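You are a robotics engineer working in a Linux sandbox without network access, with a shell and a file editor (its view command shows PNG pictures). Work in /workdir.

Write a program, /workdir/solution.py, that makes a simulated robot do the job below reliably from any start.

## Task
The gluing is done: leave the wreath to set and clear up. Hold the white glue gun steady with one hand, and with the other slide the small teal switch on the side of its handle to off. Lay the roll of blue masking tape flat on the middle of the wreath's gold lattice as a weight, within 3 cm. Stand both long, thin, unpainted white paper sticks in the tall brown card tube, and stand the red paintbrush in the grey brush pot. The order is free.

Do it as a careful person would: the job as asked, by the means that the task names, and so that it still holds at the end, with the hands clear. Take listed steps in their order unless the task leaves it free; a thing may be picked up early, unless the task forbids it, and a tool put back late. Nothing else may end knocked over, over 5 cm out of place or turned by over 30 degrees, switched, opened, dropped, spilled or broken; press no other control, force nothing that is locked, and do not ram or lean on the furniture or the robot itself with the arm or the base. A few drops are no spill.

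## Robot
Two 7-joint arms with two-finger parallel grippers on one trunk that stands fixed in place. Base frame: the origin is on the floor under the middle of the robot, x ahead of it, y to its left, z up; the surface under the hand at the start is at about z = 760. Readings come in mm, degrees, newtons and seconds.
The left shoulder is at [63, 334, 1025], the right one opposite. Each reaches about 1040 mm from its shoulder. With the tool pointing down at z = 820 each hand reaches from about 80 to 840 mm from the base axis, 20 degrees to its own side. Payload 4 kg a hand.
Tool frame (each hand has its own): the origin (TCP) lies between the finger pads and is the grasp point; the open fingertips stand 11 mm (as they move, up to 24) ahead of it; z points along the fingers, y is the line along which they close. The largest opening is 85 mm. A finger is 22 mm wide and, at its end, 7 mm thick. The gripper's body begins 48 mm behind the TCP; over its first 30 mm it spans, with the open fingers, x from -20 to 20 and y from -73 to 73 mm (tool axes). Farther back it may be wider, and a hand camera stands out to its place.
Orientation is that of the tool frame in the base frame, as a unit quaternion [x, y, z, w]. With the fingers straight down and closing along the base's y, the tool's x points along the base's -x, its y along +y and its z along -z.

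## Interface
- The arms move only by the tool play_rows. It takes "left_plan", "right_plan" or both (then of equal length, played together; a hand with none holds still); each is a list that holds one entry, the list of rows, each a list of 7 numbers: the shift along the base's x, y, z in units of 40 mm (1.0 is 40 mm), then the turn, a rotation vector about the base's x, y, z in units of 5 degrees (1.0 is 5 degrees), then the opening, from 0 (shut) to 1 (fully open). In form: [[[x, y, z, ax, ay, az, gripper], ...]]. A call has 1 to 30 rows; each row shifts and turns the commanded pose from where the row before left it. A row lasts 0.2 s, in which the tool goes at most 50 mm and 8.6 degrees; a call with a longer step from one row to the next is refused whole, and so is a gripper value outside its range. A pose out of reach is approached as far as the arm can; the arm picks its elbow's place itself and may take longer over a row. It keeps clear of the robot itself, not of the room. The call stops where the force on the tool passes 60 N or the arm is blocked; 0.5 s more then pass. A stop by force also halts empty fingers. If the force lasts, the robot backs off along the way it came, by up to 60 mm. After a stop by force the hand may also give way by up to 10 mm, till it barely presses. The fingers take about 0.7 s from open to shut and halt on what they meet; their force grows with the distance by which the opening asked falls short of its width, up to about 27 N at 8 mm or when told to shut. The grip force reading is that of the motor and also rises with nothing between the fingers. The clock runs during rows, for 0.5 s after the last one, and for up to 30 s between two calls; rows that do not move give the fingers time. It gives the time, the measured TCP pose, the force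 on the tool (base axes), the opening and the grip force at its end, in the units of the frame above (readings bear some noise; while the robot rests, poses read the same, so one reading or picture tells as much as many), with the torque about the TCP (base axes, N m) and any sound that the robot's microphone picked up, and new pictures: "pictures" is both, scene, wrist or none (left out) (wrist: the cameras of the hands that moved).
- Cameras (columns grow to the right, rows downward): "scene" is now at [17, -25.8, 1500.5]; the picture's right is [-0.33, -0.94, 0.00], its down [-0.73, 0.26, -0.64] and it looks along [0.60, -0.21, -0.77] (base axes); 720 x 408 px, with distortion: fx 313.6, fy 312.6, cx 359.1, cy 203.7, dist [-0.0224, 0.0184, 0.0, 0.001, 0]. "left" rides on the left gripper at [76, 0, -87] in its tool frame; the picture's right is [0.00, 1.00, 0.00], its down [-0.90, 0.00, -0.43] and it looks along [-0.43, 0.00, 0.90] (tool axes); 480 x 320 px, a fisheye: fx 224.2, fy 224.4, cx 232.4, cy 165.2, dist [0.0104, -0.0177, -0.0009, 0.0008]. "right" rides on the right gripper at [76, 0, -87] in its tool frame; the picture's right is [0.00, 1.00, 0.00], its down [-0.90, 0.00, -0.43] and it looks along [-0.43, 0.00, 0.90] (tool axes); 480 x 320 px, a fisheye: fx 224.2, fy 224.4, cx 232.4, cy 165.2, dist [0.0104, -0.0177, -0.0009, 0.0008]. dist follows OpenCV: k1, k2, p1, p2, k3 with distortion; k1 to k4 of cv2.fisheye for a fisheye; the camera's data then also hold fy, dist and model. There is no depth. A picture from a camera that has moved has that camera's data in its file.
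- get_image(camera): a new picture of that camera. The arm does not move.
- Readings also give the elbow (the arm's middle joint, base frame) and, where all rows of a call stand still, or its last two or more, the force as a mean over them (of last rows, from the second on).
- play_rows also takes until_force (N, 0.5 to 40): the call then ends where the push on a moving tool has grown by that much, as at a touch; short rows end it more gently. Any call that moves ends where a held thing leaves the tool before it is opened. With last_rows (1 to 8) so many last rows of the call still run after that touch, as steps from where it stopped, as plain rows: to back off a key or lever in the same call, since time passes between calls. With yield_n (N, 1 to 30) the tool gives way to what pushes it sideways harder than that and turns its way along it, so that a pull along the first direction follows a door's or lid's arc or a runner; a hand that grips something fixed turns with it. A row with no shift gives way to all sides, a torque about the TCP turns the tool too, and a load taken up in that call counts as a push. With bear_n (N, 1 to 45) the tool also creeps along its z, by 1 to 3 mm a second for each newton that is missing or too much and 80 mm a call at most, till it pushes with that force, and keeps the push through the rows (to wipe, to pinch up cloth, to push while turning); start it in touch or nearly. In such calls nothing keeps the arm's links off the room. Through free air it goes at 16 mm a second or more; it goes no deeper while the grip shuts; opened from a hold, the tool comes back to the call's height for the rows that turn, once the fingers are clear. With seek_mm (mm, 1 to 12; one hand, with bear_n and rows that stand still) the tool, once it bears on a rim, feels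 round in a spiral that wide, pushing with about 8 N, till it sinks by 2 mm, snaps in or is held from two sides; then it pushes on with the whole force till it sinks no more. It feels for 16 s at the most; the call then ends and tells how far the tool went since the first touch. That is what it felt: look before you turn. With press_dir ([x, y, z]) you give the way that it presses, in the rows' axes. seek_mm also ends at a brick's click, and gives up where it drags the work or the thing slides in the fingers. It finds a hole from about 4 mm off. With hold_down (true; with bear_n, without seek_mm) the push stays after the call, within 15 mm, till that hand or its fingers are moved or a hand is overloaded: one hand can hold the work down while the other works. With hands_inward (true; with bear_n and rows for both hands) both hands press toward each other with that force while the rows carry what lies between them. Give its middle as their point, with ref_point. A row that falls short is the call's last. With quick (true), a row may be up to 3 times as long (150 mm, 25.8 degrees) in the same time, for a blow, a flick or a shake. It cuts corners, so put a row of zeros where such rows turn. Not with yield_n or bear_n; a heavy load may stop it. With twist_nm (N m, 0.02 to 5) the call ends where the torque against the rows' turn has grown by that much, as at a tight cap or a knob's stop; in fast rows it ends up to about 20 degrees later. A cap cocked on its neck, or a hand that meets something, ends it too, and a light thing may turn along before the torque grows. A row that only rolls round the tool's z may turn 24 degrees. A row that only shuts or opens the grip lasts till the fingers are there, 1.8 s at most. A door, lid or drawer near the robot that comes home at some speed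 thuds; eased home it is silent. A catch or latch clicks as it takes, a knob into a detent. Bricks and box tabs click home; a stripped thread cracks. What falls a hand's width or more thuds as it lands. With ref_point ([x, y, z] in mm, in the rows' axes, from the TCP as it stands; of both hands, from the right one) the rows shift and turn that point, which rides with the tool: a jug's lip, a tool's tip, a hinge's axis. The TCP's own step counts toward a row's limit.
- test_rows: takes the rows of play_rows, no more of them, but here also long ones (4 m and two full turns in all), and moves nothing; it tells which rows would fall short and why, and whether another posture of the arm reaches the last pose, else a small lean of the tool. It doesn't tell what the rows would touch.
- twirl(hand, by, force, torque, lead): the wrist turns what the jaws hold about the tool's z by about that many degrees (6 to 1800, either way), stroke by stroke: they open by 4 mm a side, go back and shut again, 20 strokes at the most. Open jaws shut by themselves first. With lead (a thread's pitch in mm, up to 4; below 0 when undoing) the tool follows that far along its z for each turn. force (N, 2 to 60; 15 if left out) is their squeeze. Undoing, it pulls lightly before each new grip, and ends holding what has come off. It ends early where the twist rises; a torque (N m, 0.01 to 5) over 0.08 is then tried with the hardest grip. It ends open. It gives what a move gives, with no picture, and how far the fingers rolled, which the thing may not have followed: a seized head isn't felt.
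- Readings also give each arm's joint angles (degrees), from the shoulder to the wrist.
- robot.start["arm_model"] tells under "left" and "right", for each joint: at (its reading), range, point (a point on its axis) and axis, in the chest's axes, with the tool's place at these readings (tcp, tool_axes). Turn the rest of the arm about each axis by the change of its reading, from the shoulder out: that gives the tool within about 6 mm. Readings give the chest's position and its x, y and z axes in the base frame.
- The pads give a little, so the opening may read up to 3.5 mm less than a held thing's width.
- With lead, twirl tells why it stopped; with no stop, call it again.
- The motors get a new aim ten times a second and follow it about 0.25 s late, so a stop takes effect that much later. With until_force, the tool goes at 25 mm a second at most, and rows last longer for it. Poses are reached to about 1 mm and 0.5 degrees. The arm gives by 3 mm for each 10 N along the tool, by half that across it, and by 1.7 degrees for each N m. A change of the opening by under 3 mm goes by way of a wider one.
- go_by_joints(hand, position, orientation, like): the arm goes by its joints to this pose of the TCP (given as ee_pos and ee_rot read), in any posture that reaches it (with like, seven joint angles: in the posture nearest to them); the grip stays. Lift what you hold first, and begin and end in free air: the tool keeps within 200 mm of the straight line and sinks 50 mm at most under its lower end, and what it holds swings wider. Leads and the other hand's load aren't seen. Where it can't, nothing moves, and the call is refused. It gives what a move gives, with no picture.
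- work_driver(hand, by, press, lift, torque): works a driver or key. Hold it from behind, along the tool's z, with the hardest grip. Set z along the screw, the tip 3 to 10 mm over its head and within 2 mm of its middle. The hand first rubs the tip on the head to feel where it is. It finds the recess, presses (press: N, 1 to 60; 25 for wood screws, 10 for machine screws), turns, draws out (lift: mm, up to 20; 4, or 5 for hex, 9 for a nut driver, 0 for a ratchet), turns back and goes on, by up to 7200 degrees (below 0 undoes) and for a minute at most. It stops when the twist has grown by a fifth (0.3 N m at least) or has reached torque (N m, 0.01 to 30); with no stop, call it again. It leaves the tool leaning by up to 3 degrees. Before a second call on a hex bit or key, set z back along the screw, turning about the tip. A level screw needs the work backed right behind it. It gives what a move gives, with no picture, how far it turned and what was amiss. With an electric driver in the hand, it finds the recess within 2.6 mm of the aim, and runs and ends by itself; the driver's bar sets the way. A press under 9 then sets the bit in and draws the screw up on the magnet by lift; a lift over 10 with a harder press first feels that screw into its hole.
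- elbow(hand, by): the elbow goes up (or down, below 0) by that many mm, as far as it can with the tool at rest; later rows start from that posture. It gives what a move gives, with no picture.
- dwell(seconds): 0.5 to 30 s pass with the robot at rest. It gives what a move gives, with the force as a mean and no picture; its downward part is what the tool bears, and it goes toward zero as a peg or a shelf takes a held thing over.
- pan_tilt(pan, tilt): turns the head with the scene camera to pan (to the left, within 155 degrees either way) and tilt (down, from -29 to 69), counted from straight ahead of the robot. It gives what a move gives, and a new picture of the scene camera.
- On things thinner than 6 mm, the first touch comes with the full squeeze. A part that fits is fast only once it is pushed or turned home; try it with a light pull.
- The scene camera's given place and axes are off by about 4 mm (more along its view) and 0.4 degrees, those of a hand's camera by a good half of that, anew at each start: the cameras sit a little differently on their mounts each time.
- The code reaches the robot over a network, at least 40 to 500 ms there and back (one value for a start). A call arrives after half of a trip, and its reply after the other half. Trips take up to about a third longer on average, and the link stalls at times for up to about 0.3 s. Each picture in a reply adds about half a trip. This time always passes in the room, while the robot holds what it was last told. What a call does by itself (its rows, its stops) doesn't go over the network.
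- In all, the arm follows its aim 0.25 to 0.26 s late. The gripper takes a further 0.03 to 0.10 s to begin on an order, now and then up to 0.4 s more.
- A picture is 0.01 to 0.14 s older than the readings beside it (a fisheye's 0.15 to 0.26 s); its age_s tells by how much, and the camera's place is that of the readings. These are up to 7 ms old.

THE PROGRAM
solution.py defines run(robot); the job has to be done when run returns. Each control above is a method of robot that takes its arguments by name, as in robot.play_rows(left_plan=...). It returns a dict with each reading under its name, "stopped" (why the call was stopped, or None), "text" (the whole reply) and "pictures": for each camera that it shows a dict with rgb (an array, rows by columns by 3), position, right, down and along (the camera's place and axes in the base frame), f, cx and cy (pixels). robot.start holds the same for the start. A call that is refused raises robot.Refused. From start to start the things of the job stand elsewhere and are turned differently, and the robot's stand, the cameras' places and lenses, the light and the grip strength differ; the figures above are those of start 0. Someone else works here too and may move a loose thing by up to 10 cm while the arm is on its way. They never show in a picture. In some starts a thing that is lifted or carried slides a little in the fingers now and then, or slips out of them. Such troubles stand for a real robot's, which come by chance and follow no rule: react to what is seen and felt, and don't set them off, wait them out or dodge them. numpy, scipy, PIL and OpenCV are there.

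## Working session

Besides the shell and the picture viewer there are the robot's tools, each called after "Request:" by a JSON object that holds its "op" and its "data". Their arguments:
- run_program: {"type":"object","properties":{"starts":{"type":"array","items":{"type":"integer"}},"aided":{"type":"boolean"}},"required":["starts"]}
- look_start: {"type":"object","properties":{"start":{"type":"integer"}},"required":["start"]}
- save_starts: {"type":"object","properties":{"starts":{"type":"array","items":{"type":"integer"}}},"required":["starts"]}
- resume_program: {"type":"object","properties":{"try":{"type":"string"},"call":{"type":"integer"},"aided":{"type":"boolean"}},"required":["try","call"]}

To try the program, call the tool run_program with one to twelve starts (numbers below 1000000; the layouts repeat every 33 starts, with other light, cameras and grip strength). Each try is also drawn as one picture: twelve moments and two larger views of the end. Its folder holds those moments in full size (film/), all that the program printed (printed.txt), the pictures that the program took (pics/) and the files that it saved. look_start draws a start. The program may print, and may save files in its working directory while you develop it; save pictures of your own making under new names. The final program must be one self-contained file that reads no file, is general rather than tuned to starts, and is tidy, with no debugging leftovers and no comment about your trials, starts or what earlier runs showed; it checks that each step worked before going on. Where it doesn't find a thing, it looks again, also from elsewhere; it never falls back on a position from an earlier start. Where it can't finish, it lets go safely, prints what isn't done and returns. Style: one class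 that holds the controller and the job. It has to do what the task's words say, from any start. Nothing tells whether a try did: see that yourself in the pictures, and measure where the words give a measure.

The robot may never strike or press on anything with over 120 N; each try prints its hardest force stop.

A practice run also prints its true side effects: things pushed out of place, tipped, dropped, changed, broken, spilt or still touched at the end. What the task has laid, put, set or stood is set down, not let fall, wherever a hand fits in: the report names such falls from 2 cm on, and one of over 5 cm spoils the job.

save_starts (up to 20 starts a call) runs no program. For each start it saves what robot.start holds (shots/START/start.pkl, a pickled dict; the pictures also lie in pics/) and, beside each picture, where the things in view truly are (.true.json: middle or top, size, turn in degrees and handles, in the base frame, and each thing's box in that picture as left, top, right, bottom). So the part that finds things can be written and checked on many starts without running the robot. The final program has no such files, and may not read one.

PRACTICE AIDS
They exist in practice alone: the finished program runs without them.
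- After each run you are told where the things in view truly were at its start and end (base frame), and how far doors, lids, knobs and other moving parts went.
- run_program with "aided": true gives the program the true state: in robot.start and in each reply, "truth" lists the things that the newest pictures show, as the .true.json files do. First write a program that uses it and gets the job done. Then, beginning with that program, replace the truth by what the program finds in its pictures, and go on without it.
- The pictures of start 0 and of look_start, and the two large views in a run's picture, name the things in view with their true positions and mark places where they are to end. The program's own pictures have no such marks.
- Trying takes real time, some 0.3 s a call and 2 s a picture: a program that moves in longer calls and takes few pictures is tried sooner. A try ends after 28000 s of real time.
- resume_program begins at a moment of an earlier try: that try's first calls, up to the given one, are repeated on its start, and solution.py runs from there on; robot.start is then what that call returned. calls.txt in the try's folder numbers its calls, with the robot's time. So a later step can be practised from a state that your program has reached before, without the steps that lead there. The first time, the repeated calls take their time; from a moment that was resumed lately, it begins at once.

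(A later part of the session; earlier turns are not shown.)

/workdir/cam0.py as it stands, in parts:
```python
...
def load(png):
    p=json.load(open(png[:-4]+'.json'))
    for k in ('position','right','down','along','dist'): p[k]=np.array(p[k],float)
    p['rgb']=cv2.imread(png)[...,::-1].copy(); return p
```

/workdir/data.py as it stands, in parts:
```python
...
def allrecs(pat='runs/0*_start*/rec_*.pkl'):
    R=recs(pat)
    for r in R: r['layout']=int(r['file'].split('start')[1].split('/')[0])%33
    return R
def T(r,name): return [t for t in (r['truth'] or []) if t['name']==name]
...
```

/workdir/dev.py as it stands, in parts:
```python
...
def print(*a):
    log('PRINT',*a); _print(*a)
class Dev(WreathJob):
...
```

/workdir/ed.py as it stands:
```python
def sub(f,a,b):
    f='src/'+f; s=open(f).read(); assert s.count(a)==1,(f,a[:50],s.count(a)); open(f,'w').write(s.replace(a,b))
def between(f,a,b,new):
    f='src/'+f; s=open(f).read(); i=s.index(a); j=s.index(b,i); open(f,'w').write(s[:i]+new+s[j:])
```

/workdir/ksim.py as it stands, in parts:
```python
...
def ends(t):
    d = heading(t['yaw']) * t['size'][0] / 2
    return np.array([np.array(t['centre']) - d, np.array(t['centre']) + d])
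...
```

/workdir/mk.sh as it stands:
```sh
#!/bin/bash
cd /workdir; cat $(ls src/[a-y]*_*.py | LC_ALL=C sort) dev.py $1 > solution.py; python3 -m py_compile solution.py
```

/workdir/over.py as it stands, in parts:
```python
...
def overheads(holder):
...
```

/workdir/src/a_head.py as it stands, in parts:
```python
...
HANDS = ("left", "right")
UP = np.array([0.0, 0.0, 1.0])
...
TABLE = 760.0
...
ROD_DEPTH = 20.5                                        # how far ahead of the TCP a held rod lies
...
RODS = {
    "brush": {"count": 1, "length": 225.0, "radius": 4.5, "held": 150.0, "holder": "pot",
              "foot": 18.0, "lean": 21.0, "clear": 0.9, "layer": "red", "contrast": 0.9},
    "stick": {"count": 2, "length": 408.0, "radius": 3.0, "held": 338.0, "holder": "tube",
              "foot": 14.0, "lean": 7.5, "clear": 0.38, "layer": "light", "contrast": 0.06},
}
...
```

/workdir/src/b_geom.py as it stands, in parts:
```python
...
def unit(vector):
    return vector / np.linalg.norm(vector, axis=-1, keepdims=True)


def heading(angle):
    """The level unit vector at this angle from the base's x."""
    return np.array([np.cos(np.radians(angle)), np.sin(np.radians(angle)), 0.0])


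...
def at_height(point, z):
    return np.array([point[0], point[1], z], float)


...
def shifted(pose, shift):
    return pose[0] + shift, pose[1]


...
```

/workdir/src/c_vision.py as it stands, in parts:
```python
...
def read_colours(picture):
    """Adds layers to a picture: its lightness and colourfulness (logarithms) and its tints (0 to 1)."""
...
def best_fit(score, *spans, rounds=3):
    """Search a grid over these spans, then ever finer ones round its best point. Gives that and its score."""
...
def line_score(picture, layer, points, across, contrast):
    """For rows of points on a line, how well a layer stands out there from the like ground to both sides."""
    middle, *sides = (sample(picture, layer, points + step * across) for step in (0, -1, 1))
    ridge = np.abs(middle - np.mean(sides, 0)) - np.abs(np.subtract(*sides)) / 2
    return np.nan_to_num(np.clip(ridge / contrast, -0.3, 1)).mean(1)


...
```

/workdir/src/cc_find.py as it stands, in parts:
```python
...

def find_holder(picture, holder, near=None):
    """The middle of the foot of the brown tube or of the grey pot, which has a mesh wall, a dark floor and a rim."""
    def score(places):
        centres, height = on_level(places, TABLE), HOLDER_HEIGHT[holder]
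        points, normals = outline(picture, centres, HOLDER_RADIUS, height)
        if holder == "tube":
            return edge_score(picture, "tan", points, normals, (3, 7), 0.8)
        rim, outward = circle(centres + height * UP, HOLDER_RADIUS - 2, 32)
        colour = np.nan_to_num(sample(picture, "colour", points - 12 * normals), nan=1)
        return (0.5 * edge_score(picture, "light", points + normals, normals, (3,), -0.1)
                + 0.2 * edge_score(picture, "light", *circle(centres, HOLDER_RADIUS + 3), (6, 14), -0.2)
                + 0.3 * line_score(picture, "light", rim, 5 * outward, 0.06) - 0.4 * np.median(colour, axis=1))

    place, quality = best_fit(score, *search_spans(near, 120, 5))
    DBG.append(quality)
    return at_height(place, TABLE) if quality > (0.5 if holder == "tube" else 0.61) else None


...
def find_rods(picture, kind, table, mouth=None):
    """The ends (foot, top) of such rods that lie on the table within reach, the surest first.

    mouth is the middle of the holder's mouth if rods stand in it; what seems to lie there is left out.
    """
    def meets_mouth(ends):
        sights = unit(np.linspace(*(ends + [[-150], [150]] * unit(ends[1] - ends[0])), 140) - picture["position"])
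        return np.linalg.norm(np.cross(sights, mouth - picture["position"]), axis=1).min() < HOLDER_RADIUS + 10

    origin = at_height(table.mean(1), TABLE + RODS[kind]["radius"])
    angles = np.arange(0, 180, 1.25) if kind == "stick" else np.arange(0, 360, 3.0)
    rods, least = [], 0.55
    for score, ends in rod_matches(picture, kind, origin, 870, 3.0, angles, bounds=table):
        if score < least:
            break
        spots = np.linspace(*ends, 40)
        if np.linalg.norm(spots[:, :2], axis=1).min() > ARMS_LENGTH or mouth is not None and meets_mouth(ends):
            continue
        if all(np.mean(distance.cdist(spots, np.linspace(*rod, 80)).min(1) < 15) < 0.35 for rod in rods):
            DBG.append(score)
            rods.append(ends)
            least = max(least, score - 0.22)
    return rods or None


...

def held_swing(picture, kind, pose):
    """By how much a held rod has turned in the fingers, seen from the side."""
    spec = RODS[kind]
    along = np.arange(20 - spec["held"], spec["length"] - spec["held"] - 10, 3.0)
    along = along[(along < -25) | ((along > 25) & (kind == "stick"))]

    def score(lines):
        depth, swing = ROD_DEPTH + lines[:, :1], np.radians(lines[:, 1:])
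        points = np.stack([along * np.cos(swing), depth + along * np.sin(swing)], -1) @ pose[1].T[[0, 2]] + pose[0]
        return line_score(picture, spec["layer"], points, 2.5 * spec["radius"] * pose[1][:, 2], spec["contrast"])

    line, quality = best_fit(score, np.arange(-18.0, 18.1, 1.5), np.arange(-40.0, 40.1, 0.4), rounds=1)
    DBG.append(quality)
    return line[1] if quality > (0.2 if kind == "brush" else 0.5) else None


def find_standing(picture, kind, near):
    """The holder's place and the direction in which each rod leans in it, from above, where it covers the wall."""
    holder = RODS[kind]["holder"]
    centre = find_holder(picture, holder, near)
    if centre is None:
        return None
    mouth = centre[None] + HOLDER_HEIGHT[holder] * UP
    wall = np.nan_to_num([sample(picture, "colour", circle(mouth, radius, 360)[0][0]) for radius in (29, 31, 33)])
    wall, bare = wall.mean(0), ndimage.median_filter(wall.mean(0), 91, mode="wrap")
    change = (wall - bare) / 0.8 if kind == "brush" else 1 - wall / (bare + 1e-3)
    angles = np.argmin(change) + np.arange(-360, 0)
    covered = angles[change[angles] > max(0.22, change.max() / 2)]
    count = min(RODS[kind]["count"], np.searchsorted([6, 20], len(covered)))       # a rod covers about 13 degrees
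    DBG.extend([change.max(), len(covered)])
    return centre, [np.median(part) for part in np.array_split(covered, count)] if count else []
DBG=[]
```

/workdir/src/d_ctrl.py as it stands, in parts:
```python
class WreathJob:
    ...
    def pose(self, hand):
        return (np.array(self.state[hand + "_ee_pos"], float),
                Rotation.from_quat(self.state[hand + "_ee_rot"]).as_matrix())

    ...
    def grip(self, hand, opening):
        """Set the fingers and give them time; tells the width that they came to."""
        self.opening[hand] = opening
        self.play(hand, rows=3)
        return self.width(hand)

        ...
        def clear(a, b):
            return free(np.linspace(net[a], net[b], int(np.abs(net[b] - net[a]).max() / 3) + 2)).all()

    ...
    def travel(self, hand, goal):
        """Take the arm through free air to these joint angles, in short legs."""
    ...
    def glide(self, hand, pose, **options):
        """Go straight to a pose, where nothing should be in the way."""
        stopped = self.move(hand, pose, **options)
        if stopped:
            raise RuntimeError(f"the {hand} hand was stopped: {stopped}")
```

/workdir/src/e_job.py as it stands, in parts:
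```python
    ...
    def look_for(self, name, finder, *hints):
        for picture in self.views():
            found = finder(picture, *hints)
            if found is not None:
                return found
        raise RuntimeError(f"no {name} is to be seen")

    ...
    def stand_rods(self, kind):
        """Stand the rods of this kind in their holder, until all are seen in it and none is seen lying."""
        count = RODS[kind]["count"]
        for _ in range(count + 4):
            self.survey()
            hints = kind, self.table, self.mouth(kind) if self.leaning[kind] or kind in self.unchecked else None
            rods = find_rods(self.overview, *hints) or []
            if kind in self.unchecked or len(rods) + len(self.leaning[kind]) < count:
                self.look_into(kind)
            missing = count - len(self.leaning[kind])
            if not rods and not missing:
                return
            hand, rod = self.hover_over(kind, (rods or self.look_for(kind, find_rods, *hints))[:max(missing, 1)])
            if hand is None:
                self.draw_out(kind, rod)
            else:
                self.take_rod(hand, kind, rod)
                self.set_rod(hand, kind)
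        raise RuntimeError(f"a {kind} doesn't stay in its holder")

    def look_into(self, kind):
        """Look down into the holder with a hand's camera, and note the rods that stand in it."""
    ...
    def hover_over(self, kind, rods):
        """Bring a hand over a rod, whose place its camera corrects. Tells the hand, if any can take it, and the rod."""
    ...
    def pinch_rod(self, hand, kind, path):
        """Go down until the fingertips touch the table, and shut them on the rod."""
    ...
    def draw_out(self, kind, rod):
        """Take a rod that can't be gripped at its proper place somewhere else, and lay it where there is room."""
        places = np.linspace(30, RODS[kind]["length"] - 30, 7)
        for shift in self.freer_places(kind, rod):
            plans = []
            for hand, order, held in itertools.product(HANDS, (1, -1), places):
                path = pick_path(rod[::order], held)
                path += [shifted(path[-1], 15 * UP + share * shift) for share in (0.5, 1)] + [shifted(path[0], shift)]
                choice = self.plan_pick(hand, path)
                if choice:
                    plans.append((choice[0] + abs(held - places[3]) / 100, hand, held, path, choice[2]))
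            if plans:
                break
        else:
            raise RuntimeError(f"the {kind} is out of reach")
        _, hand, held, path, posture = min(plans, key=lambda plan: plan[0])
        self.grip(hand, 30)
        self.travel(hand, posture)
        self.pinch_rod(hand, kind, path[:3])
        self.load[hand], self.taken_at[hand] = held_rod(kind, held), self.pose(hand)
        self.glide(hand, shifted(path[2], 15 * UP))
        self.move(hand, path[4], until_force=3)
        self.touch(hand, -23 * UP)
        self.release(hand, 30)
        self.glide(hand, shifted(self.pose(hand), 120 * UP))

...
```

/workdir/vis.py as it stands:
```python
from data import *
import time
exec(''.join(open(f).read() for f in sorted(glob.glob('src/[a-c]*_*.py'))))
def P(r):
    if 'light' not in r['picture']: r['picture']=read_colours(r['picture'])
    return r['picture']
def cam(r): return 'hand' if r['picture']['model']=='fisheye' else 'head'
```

View /workdir/v/show.png

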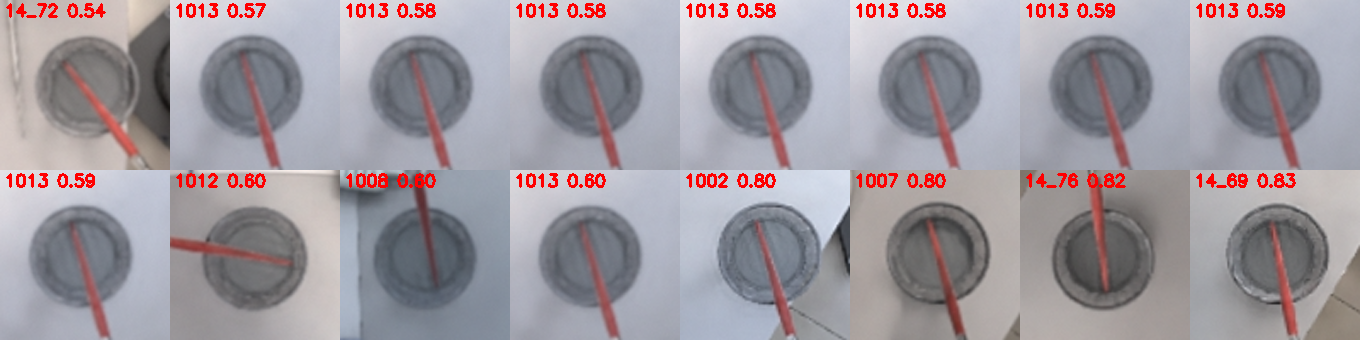

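```bash
cd /workdir; cat > /tmp/e1.py <<'E'
from ed import *
sub('cc_find.py','def find_holder(picture, holder, near=None):','def find_holder(picture, holder, near=None, least=None):')
sub('cc_find.py','''    return at_height(place, TABLE) if quality > (0.5 if holder == "tube" else 0.61) else None''','''    return at_height(place, TABLE) if quality > (least or (0.5 if holder == "tube" else 0.61)) else None''')
sub('cc_find.py','''    centre = find_holder(picture, holder, near)
''','''    centre = find_holder(picture, holder, near, 0.4)       # from above, the pot's rim hardly shows
''')
sub('b_geom.py','return vector / np.linalg.norm(vector, axis=-1, keepdims=True)','return vector / (np.linalg.norm(vector, axis=-1, keepdims=True) + 1e-12)')
E
python3 /tmp/e1.py; cat > t9.py <<'E'
from over import *
rng=np.random.default_rng(0)
for holder,kind in (('pot','brush'),('tube','stick')):
    E=[];C={}
    for tag,p,c in overheads(holder):
        q=read_colours(p); DBG.clear(); x=find_standing(q,kind,c+[*rng.uniform(-60,60,2),0])
        if x is None: print(tag,'none',DBG); continue
        E.append((np.linalg.norm(x[0]-c),tag)); C.setdefault(len(x[1]),[]).append((DBG[2],round(float(DBG[1]),2),tag))
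    print(holder,len(E),sorted((round(float(e),1),t) for e,t in E)[-4:])
    for k,v in C.items(): v.sort(); print('  count',k,len(v),v[:4],v[-4:],'min change',min(a[1] for a in v))
E
python3 t9.py
```

```text
pot 60 [(5.4, '1013'), (5.5, '1013'), (5.6, '1009'), (5.8, '20_84')]
  count 1 60 [(11, 0.6, '1004'), (11, 0.62, '14_75'), (11, 0.67, '13_58'), (11, 0.69, '13_64')] [(14, 0.78, '14_72'), (14, 0.79, '14_76'), (14, 0.8, '1009'), (14, 0.88, '14_67')] min change 0.58
tube 95 [(5.7, '14_66'), (6.0, '1012'), (6.4, '1012'), (6.4, '20_91')]
  count 1 48 [(12, 0.85, '14_70'), (13, 0.58, '1008'), (13, 0.69, '1012'), (13, 0.73, '1006')] [(17, 0.69, '14_68'), (17, 0.74, '20_92'), (17, 0.79, '13_60'), (18, 0.73, '13_57')] min change 0.57
  count 2 46 [(23, 0.77, '1011'), (23, 0.8, '20_81'), (23, 0.86, '14_72'), (24, 0.63, '1000')] [(29, 0.96, '14_73'), (30, 0.69, '1002'), (30, 0.75, '13_59'), (32, 0.83, '1001')] min change 0.54
  count 0 1 [(0, 0.04, '13_61')] [(0, 0.04, '13_61')] min change 0.04
```

```bash
cd /workdir; cat > exp5.py <<'E'

class Faulty(Dev):
    done = set()
    def once(self, key):
        if key not in self.done:
            self.done.add(key); raise RuntimeError('injected ' + key)
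    def enter_holder(self, hand, kind):
        path = Dev.enter_holder(self, hand, kind)
        key = kind + str(len(self.leaning[kind]))
        if key not in self.done: self.glide(hand, path[0], speed=80)
        self.once(key)
        return path
    def close_look(self, hand, name, finder, *hints):
        found = Dev.close_look(self, hand, name, finder, *hints)
        if name == 'wreath': self.once('tape')
        return found
def run(robot):
    Faulty(robot).run()
E
./mk.sh exp5.py
```

```text
(no output)
```

Request:
{"op": "run_program", "data": {"starts": [93,94,95], "aided": true}}

```text
start 93: the program ran to its end; ended at 741 s after 379 calls; force stops 0; side effects: none; picture: runs/022_start93/film.png
truly, at the start (base frame, mm): glue gun middle [628.0, 236.0, 779.0], turned -89.0 degrees; masking tape middle [820.0, -382.0, 772.0], turned 58.0 degrees; lattice top [834.0, -38.0, 788.0], turned -90.0 degrees; unpainted paper stick middle [446.0, -169.0, 763.0], turned -77.0 degrees; tall card tube middle [409.0, -526.0, 870.0], turned -41.0 degrees; unpainted paper stick middle [351.0, -147.0, 763.0], turned -88.0 degrees; art brush middle [592.0, -61.0, 765.0], turned -79.0 degrees; brush pot middle [349.0, 358.0, 809.0], turned 138.0 degrees
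truly, at the end (base frame, mm): glue gun middle [630.0, 238.0, 778.0], turned -87.0 degrees; masking tape middle [841.0, -38.0, 801.0], turned 98.0 degrees; lattice top [834.0, -38.0, 788.0], turned -90.0 degrees; unpainted paper stick middle [430.0, -503.0, 968.0], turned -143.0 degrees; tall card tube middle [409.0, -526.0, 870.0], turned -41.0 degrees; unpainted paper stick middle [425.0, -499.0, 967.0], turned -143.0 degrees; art brush middle [343.0, 328.0, 857.0], turned -94.0 degrees; brush pot middle [349.0, 358.0, 809.0], turned 138.0 degrees
truly, parts that move: first fern leaf middle turns from -60 (shut) to 60 (open) degrees: 0 at the start, 0 to 0 on the way, 0 at the end; first fern leaf tip turns from -60 (shut) to 60 (open) degrees: -0 at the start, -0 to -0 on the way, -0 at the end; second fern leaf tip turns from -60 (shut) to 60 (open) degrees: -0 at the start, -0 to -0 on the way, -0 at the end; second fern leaf middle turns from -60 (shut) to 60 (open) degrees: -0 at the start, -0 to -0 on the way, -0 at the end; glue gun trigger turns from 0 (shut) to 20 (open) degrees: -0 at the start, -0 to -0 on the way, -0 at the end; glue gun switch slides from 0 (shut) to 7 (open) mm: 7 at the start, -0 to 7 on the way, -0 at the end; fitted glue stick slides from 0 (shut) to 88 (open) mm: 22 at the start, 22 to 22 on the way, 22 at the end; wire stand turns from 0 (shut) to 115 (open) degrees: 0 at the start, 0 to 0 on the way, 0 at the end
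weight_lattice: injected tape
stand_rods: the right arm was stopped: stopped (right hand): the held thing left the tool; the commanded pose is now the measured one
stand_rods: injected brush0
stand_rods: injected stick0
stand_rods: injected stick1
All done.

start 94: the program ran to its end; ended at 765 s after 368 calls; force stops 0; side effects: none; picture: runs/022_start94/film.png
truly, at the start (base frame, mm): glue gun middle [628.0, 336.0, 779.0], turned -89.0 degrees; masking tape middle [871.0, -282.0, 772.0], turned -135.0 degrees; lattice top [834.0, 62.0, 788.0], turned -90.0 degrees; unpainted paper stick middle [350.0, -133.0, 763.0], turned 98.0 degrees; tall card tube middle [463.0, -359.0, 870.0], turned 126.0 degrees; unpainted paper stick middle [480.0, 0.0, 763.0], turned -90.0 degrees; art brush middle [567.0, 40.0, 765.0], turned 89.0 degrees; brush pot middle [398.0, 554.0, 809.0], turned -58.0 degrees
truly, at the end (base frame, mm): glue gun middle [629.0, 333.0, 779.0], turned -87.0 degrees; masking tape middle [841.0, 63.0, 801.0], turned -106.0 degrees; lattice top [834.0, 62.0, 788.0], turned -90.0 degrees; unpainted paper stick middle [471.0, -389.0, 968.0], turned -86.0 degrees; tall card tube middle [463.0, -359.0, 870.0], turned 126.0 degrees; unpainted paper stick middle [463.0, -390.0, 968.0], turned -90.0 degrees; art brush middle [381.0, 578.0, 857.0], turned 124.0 degrees; brush pot middle [398.0, 554.0, 809.0], turned -58.0 degrees
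truly, parts that move: first fern leaf middle turns from -60 (shut) to 60 (open) degrees: 0 at the start, 0 to 0 on the way, 0 at the end; first fern leaf tip turns from -60 (shut) to 60 (open) degrees: -0 at the start, -0 to -0 on the way, -0 at the end; third fern leaf middle turns from -60 (shut) to 60 (open) degrees: 0 at the start, 0 to 0 on the way, 0 at the end; second fern leaf tip turns from -60 (shut) to 60 (open) degrees: -0 at the start, -0 to -0 on the way, -0 at the end; glue gun trigger turns from 0 (shut) to 20 (open) degrees: -0 at the start, -0 to -0 on the way, -0 at the end; glue gun switch slides from 0 (shut) to 7 (open) mm: 7 at the start, -0 to 7 on the way, -0 at the end; fitted glue stick slides from 0 (shut) to 88 (open) mm: 22 at the start, 22 to 22 on the way, 22 at the end; wire stand turns from 0 (shut) to 115 (open) degrees: 0 at the start, 0 to 0 on the way, 0 at the end
weight_lattice: injected tape
weight_lattice: the right arm was stopped: stopped (right hand): the held thing left the tool; the commanded pose is now the measured one
weight_lattice: the right hand was stopped: stopped in row 6 (right hand): the held thing left the tool; the commanded pose is now the measured one
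weight_lattice: the right hand was stopped: stopped in row 6 (right hand): the held thing left the tool; the commanded pose is now the measured one
stand_rods: injected brush0
stand_rods: injected stick0
stand_rods: injected stick1
All done.

start 95: the program ran to its end; ended at 983 s after 486 calls; force stops 0; side effects: none; picture: runs/022_start95/film.png
truly, at the start (base frame, mm): glue gun middle [628.0, 286.0, 779.0], turned -89.0 degrees; masking tape middle [680.0, -300.0, 772.0], turned -90.0 degrees; lattice top [834.0, 12.0, 788.0], turned -90.0 degrees; unpainted paper stick middle [356.0, 14.0, 763.0], turned -69.0 degrees; tall card tube middle [330.0, -362.0, 870.0], turned -171.0 degrees; unpainted paper stick middle [494.0, -63.0, 763.0], turned -83.0 degrees; art brush middle [589.0, -177.0, 765.0], turned 89.0 degrees; brush pot middle [380.0, 314.0, 809.0], turned 28.0 degrees
truly, at the end (base frame, mm): glue gun middle [634.0, 306.0, 778.0], turned -108.0 degrees; masking tape middle [842.0, 1.0, 801.0], turned -47.0 degrees; lattice top [834.0, 12.0, 788.0], turned -90.0 degrees; unpainted paper stick middle [332.0, -330.0, 969.0], turned 73.0 degrees; tall card tube middle [330.0, -362.0, 870.0], turned -171.0 degrees; unpainted paper stick middle [337.0, -332.0, 968.0], turned -107.0 degrees; art brush middle [395.0, 287.0, 856.0], turned -63.0 degrees; brush pot middle [380.0, 314.0, 809.0], turned 28.0 degrees
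truly, parts that move: first fern leaf tip turns from -60 (shut) to 60 (open) degrees: -0 at the start, -0 to -0 on the way, -0 at the end; first fern leaf middle turns from -60 (shut) to 60 (open) degrees: 0 at the start, 0 to 0 on the way, 0 at the end; second fern leaf tip turns from -60 (shut) to 60 (open) degrees: -0 at the start, -0 to -0 on the way, -0 at the end; second fern leaf middle turns from -60 (shut) to 60 (open) degrees: -0 at the start, -0 to -0 on the way, -0 at the end; third fern leaf middle turns from -60 (shut) to 60 (open) degrees: 0 at the start, 0 to 0 on the way, 0 at the end; fitted glue stick slides from 0 (shut) to 88 (open) mm: 22 at the start, 22 to 22 on the way, 22 at the end; glue gun trigger turns from 0 (shut) to 20 (open) degrees: -0 at the start, -0 to -0 on the way, -0 at the end; glue gun switch slides from 0 (shut) to 7 (open) mm: 7 at the start, -0 to 7 on the way, -0 at the end
weight_lattice: the left hand has lost what it held
weight_lattice: injected tape
stand_rods: the right hand was stopped: stopped in row 6 (right hand): the held thing left the tool; the commanded pose is now the measured one
stand_rods: the fingers missed the brush
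stand_rods: the fingers missed the brush
stand_rods: the fingers missed the brush
stand_rods: the fingers missed the brush
stand_rods: the fingers missed the brush
stand_rods: the fingers missed the brush
stand_rods: the fingers missed the brush
stand_rods: the fingers missed the brush
stand_rods: the fingers missed the brush
stand_rods: injected stick0
stand_rods: injected stick1
Not done: stand the brush in the pot
```

```bash
cd /workdir; grep -n -E "^  \?|PRINT|STOP" runs/022_start95/log.txt | grep -v -E "find_table|find_holder" | cut -c1-150 | sed -n 1,62p; python3 - <<'E'
import pickle,glob,numpy as np
last=None
for f in sorted(glob.glob('runs/022_start95/rec_*.pkl')):
    r=pickle.load(open(f,'rb')); s={t['name'][-5:]+str(i):([int(x) for x in t['centre']],t.get('yaw')) for n in('glue gun','masking tape','art brush') for i,t in enumerate([t for t in r['truth'] if t['name']==n])}
    ch={k:v for k,v in s.items() if last is None or k not in last or np.abs(np.subtract(v[0],last[k][0])).max()>4}
    last={**(last or {}),**s}
    if ch: print(f.split('rec_')[1][:-4],r['call'],ch)
E
```

```text
10:  ? 1 head find_gun  [639,337,794] a3.8 q 0.49
16:  ? 2 hand find_gun  [644,331,794] a1.8 q 0.83
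18:  ? 3 hand find_gun  [644,331,794] a1.3 q 0.78
20:  ? 4 hand shows_trigger  True q 1.00
24:  ? 5 hand find_dot teal [643,335,794] q 0.91
25:  ? 6 hand find_dot light None q 0.12
32:  ? 7 hand find_dot teal [643,345,794] q 0.89
33:  ? 8 hand find_dot light [681,319,799] q 1.00
46:  ? 9 head find_wreath  [829,14,788] q 0.85
47:  ? 9 head find_tape  [677,-294,760] q 0.73
53:  ? 10 hand follow_tape  [680,-300,760] q 0.79
57:  ? 11 hand follow_tape  [680,-300,760] q 0.77
60:PRINT weight_lattice: the left hand has lost what it held
68:  ? 12 head find_wreath  [830,14,788] q 0.85
69:  ? 12 head find_tape  [677,-295,760] q 0.72
74:  ? 13 hand follow_tape  [680,-301,760] q 0.80
78:  ? 14 hand follow_tape  [679,-301,760] q 0.77
82:  ? 15 hand find_wreath  [839,2,788] q 0.53
83:PRINT weight_lattice: injected tape
95:  ? 16 head find_wreath  [829,14,788] q 0.86
96:  ? 16 head find_tape  [681,-295,760] q 0.72
100:  ? 17 hand follow_tape  [684,-301,760] q 0.79
104:  ? 18 hand follow_tape  [684,-301,760] q 0.78
108:  ? 19 hand find_wreath  [840,1,788] q 0.55
118:  ? 20 head find_wreath  [830,14,788] q 0.85
119:  ? 20 head find_tape  [839,4,788] q 0.67
123:  ? 21 head find_rods brush [[581,-293],[593,-68]] q 0.94
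127:  ? 22 hand follow_rod brush [[587,-291],[591,-66]] q 1.51
134:  ? 23 hand held_top  81.0 q
140:  ? 24 head held_swing brush -1.7 q 1.00
143:  ? 25 head held_swing brush -1.1 q 0.90
144:#143 t=281.2 play r [388.1, 298.2, 1046.9] F[0.2, 0.1, 0.9] w0.0 g34.2  STOP stopped in row 6 (right hand): the held thing left the tool; the comm
145:PRINT stand_rods: the right hand was stopped: stopped in row 6 (right hand): the held thing left the tool; the commanded pose is now the measured 
152:  ? 26 head find_rods brush [[332,356],[552,309]] q 1.12
161:PRINT stand_rods: the fingers missed the brush
169:  ? 27 head find_rods brush [[332,356],[552,309]] q 1.12
187:  ? 28 head find_rods brush [[332,356],[552,309]] q 1.10
196:PRINT stand_rods: the fingers missed the brush
204:  ? 29 head find_rods brush [[332,356],[552,309]] q 1.10
213:PRINT stand_rods: the fingers missed the brush
221:  ? 30 head find_rods brush [[332,356],[552,309]] q 1.10
230:PRINT stand_rods: the fingers missed the brush
238:  ? 31 head find_rods brush [[332,356],[552,309]] q 1.11
247:PRINT stand_rods: the fingers missed the brush
255:  ? 32 head find_rods brush [[332,356],[552,309]] q 1.10
264:PRINT stand_rods: the fingers missed the brush
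272:  ? 33 head find_rods brush [[332,356],[552,309]] q 1.11
281:PRINT stand_rods: the fingers missed the brush
289:  ? 34 head find_rods brush [[332,356],[552,309]] q 1.11
298:PRINT stand_rods: the fingers missed the brush
306:  ? 35 head find_rods brush [[332,356],[552,309]] q 1.10
315:PRINT stand_rods: the fingers missed the brush
323:  ? 36 head find_rods stick [[518,-262],[465,143]] & [[455,-227],[299,150]] q 0.87 0.69
327:  ? 37 hand follow_rod stick [[473,149],[520,-256]] q 0.67
330:  ? 38 hand follow_rod stick [[471,136],[524,-269]] q 0.70
337:  ? 39 hand held_top  70.0 q
343:  ? 40 head held_swing stick -0.1 q 0.81
346:  ? 41 head held_swing stick -0.0 q 0.93
348:PRINT stand_rods: injected stick0
362:  ? 42 head find_rods stick [[522,-267],[469,137]] & [[455,-227],[299,150]] q 0.81 0.70
366:  ? 43 hand follow_rod stick [[478,138],[524,-268]] q 0.66
370:  ? 44 hand follow_rod stick [[479,135],[525,-271]] q 0.70
001_find_table 8 {'e gun0': ([628, 286, 779], -89.0), ' tape0': ([680, -300, 772], -90.0), 'brush0': ([589, -177, 765], 89.0)}
002_find_gun 15 {'brush1': ([698, 523, 765], -1.0)}
015_find_wreath 85 {' tape0': ([831, 14, 895], -49.0)}
016_find_table 95 {' tape0': ([684, -301, 772], -80.0)}
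019_find_wreath 110 {' tape0': ([832, 14, 894], -47.0)}
020_find_table 118 {' tape0': ([842, 1, 801], -47.0)}
023_held_top 133 {'brush0': ([589, -176, 881], 89.0)}
024_find_holder_pot 139 {'brush0': ([379, 314, 1017], 64.0)}
025_find_holder_pot 142 {'brush0': ([380, 313, 936], 16.0)}
026_find_table 148 {'brush0': ([395, 287, 856], -63.0)}
028_find_table 178 {'e gun0': ([634, 306, 778], -108.0)}
```

```bash
cd /workdir; sed -n 54,64p runs/022_start95/log.txt | cut -c1-170; sed -n 174,186p runs/022_start95/log.txt | cut -c1-150;  cat > /tmp/e1.py <<'E'
from ed import *
between('cc_find.py','def held_swing(','def find_standing(','''def fit_rod(picture, kind, origin, axes, along, most):
    """A rod's line through about origin, from its look at these distances along the first of two axes.

    Gives how far the line is shifted (mm) and turned (up to most degrees) toward the second axis.
    """
    spec = RODS[kind]

    def score(lines):
        shift, angle = lines[:, :1], np.radians(lines[:, 1:])
        points = origin + np.stack([along * np.cos(angle), shift + along * np.sin(angle)], -1) @ axes
        return line_score(picture, spec["layer"], points, 2.5 * spec["radius"] * axes[1], spec["contrast"])

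    line, quality = best_fit(score, np.arange(-18.0, 18.1, 1.5), np.arange(-most, most + 0.1, 0.4), rounds=1)
    DBG.append(quality)
    return line if quality > (0.2 if kind == "brush" else 0.5) else None


def rod_aside(picture, kind, ends, held):
    """The shift from a line to the rod that lies along it, seen from above a place this far from its first end."""
    along = unit(ends[1] - ends[0])
    axes = np.array([along, np.cross(UP, along)])
    in_view = np.arange(max(-held, -200), min(RODS[kind]["length"] - held, 130), 3.0)
    line = fit_rod(picture, kind, ends[0] + held * along, axes, in_view, 8)
    return None if line is None else line[0] * axes[1]


def held_swing(picture, kind, pose):
    """By how much a held rod has turned in the fingers, seen from the side."""
    along = np.arange(20, RODS[kind]["length"] - 10, 3.0) - RODS[kind]["held"]
    along = along[(along < -25) | ((along > 25) & (kind == "stick"))]
    line = fit_rod(picture, kind, pose[0] + ROD_DEPTH * pose[1][:, 2], pose[1].T[[0, 2]], along, 40)
    return None if line is None else line[1]


''')
sub('e_job.py','''plans.append((choice[0] + abs(held - places[3]) / 100, hand, held, path, choice[2]))''','''plans.append((choice[0] + abs(held - places[3]) / 100, hand, rod[::order], held, path, choice[2]))''')
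sub('e_job.py','''        _, hand, held, path, posture = min(plans, key=lambda plan: plan[0])
        self.grip(hand, 30)
        self.travel(hand, posture)
        self.pinch_rod(hand, kind, path[:3])
''','''        _, hand, ends, held, path, posture = min(plans, key=lambda plan: plan[0])
        self.grip(hand, 30)
        self.travel(hand, posture)
        aside = self.close_look(hand, kind, rod_aside, kind, ends, held)
        path = [shifted(pose, aside) for pose in path]
        self.pinch_rod(hand, kind, path[:3])
''')
between('e_job.py','''            hints = kind, self.table, self.mouth(kind) if''','''            if hand is None:
                self.draw_out''','''            rods = find_rods(self.overview, kind, self.table, self.mouth(kind)) or []
            if kind in self.unchecked or len(rods) + len(self.leaning[kind]) < count:
                self.look_into(kind)
            missing = count - len(self.leaning[kind])
            if not rods and not missing:
                return
            mouth = self.mouth(kind) if self.leaning[kind] else None
            rods = rods or self.look_for(kind, find_rods, kind, self.table, mouth)
            hand, rod = self.hover_over(kind, rods[:max(missing, 1)])
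''')
sub('cc_find.py',"mouth is the middle of the holder's mouth if rods stand in it;","mouth is the middle of the holder's mouth if rods may stand in it;")
E
python3 /tmp/e1.py; cat > t9.py <<'E'
from vis import *
rng=np.random.default_rng(0)
for kind,name in (('brush','art brush'),('stick','unpainted paper stick')):
    Ln=RODS[kind]['length']; Q=[];F=[]
    for f in sorted(glob.glob('runs/01[234]*/rec_*follow_rod_%s.pkl'%kind)+glob.glob('runs/020*/rec_*follow_rod_%s.pkl'%kind)):
        r=allrecs(f)[0]; cp=np.array(r['picture']['position']); p=P(r)
        h=min(HANDS,key=lambda h:np.linalg.norm(r['poses'][h][0]-cp)); tcp,A=r['poses'][h]
        c=[(np.array(t['centre'])+np.array([[-Ln/2],[Ln/2]])*heading(t['yaw']))[::o] for t in T(r,name) if t['centre'][2]<775 for o in (1,-1)]
        c=[e for e in c if unit(e[1]-e[0])@A[:,0]>0.98 and abs((tcp-e[0])@np.cross(UP,unit(e[1]-e[0])))<14]
        if not c: continue
        e=c[0]; al=unit(e[1]-e[0]); sd=np.cross(UP,al); held=(tcp-e[0])@al
        off=rng.uniform(-12,12); DBG.clear(); x=rod_aside(p,kind,e+off*sd+rng.uniform(-20,20)*al,held)
        Q.append((round(float(DBG[0]),2),None if x is None else round(float(x@sd+off),1),f[6:8]+'_'+f.split('start')[1][:2]))
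        for o in (-45,45):
            DBG.clear(); rod_aside(p,kind,e+o*sd,held); F.append(DBG[0])
    Q.sort(key=lambda q:q[0]); print(kind,len(Q),Q[:4],'worst',sorted(Q,key=lambda q:-abs(q[1] or 0))[:3],'false',np.percentile(F,[50,75,90,100]).round(2))
E
python3 t9.py
```

```text
#57 t=113.4 play l [701.5, -259.8, 885.5] F[0.0, -0.1, 0.4] w55.1 g0.1 
#58 t=117.4 play l [702.3, -258.5, 806.2] F[-0.8, 0.4, -0.2] w55.1 g0.0 {'until_force': 3}
#59 t=119.1 play l [701.9, -259.4, 792.0] F[0.6, 0.0, 0.3] w55.1 g0.1 {'until_force': 2.0}
  ? 11 hand follow_tape  [680,-300,760] q 0.77
#62 t=122.8 play l [701.8, -259.5, 792.3] F[0.3, -0.2, 0.0] w19.8 g42.4 
#63 t=124.6 play l [700.9, -260.9, 905.2] F[-0.3, -0.1, -1.2] w0.0 g31.8 
PRINT weight_lattice: the left hand has lost what it held
#64 t=126.3 play l [701.2, -261.2, 906.3] F[0.4, 0.0, 0.3] w21.7 g0.0 
#65 t=128.8 go_b l [809.6, 121.5, 1074.9] F[0.0, -0.3, -0.3] w21.7 g0.1  dq=2.3 dp=0.4 J[6, 53, -45, 35, 46, 72, -19]
#66 t=131.1 go_b l [679.3, 464.8, 1194.6] F[-0.3, 0.6, 0.7] w21.7 g0.1  dq=1.1 dp=0.7 J[-24, 31, -34, 47, 27, 82, -15]
#67 t=133.5 go_b l [420.3, 620.3, 1270.4] F[0.3, 0.6, -0.2] w21.7 g0.1  dq=1.9 dp=0.6 J[-54, 10, -22, 58, 8, 93, -11]
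#167 t=336.1 play l [522.3, 315.9, 799.6] F[1.0, 0.7, 0.0] w30.0 g0.0 {'until_force': 3}
#168 t=338.0 play l [522.4, 316.2, 786.8] F[-0.8, 0.0, 1.0] w30.0 g0.2 {'until_force': 2.0} touch
#169 t=338.9 play l [522.5, 314.9, 787.7] F[0.0, -0.5, 0.5] w30.0 g0.1 
#170 t=340.6 play l [522.6, 315.0, 787.8] F[-0.6, -1.0, 0.0] w3.1 g42.9 
#171 t=341.5 play l [523.5, 316.4, 799.7] F[0.8, 0.2, 0.1] w3.1 g42.8 
#172 t=344.9 play l [558.1, 375.4, 798.4] F[0.2, -0.4, -0.5] w3.1 g42.5 {'until_force': 3}
#173 t=346.8 play l [558.1, 375.9, 786.8] F[-0.5, 0.1, 1.6] w3.1 g42.6 {'until_force': 2.0} touch
#174 t=348.5 play l [558.1, 375.9, 786.8] F[0.4, 0.5, 0.7] w29.9 g0.1 
#175 t=350.2 play l [556.3, 376.9, 905.7] F[0.3, 0.5, 0.6] w29.9 g0.0 
#176 t=352.8 go_b l [419.0, 620.0, 1269.8] F[-0.9, 0.3, -0.1] w29.9 g0.0  dq=2.1 dp=1.0 J[-15, 9, 30, 60, -4, 92, -2]
  ? 28 head find_table  [[300,1100],[-820,750]] q
  ? 28 head find_holder tube [329,-354,760] q 0.92
  ? 28 head find_holder pot [379,315,760] q 0.89
brush 45 [(0.58, 0.6, '20_83'), (0.6, -2.7, '12_50'), (0.61, -1.8, '14_76'), (0.62, -0.1, '14_70')] worst [(0.65, 5.0, '20_85'), (0.69, 4.2, '13_63'), (0.71, 3.5, '14_69')] false [0.01 0.01 0.01 0.1 ]
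stick 95 [(0.77, -2.7, '12_56'), (0.77, -0.7, '20_92'), (0.78, -3.8, '20_91'), (0.79, -0.3, '12_56')] worst [(0.9, -7.0, '20_92'), (0.98, 6.2, '13_57'), (0.99, 5.8, '20_90')] false [0.33 0.41 0.47 0.78]
```

```bash
cd /workdir; python3 - <<'E'
import glob,re,numpy as np
W=[]
for f in glob.glob('runs/0[12]*/log.txt'):
    L=open(f).read().split('\n')
    for i,l in enumerate(L):
        if 'held_top' in l:
            for m in reversed(L[:i]):
                x=re.search(r' w([\d.]+) g([\d.]+)',m)
                if x: W.append((float(x[1]),float(x[2]))); break
W=np.array(W); s=W[(W[:,0]<7.5)&(W[:,0]>1)]; b=W[W[:,0]>=7.5]
print(len(s),np.sort(s[:,0])[[0,1,2,3,-1]],len(b),np.sort(b[:,0])[[0,1,-2,-1]],'force',W[:,1].min(),W[:,1].max())
E
grep -n "def pinch_rod" -A10 src/e_job.py; grep -n "def stand_rods" -A24 src/e_job.py
```

```text
126 [4.3 4.3 4.4 4.4 7.2] 59 [8.9 8.9 9.5 9.7] force 0.0 44.1
285:    def pinch_rod(self, hand, kind, path):
286-        """Go down until the fingertips touch the table, and shut them on the rod."""
287-        short = self.go_down(hand, path, beyond=8)
288-        width = self.grip(hand, 0)
289-        if not 2 < width < 2 * RODS[kind]["radius"] + 1.8:
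290-            if short > 12 or width > EMPTY:
291-                self.failed_grips.append(path[-1][0])
292-            raise RuntimeError(f"the fingers missed the {kind}")
293-
294-    def take_rod(self, hand, kind, rod):
295-        spec = RODS[kind]
206:    def stand_rods(self, kind):
207-        """Stand the rods of this kind in their holder, until all are seen in it and none is seen lying."""
208-        count = RODS[kind]["count"]
209-        for _ in range(count + 4):
210-            self.survey()
211-            rods = find_rods(self.overview, kind, self.table, self.mouth(kind)) or []
212-            if kind in self.unchecked or len(rods) + len(self.leaning[kind]) < count:
213-                self.look_into(kind)
214-            missing = count - len(self.leaning[kind])
215-            if not rods and not missing:
216-                return
217-            mouth = self.mouth(kind) if self.leaning[kind] else None
218-            rods = rods or self.look_for(kind, find_rods, kind, self.table, mouth)
219-            hand, rod = self.hover_over(kind, rods[:max(missing, 1)])
220-            if hand is None:
221-                self.draw_out(kind, rod)
222-            else:
223-                self.take_rod(hand, kind, rod)
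224-                self.set_rod(hand, kind)
225-        raise RuntimeError(f"a {kind} doesn't stay in its holder")
226-
227-    def look_into(self, kind):
228-        """Look down into the holder with a hand's camera, and note the rods that stand in it."""
229-        holder = RODS[kind]["holder"]
230-        hand = self.hold_camera(self.holders[holder] + (RODS[kind]["length"] + 175) * UP, range(0, 360, 30), 10)
```

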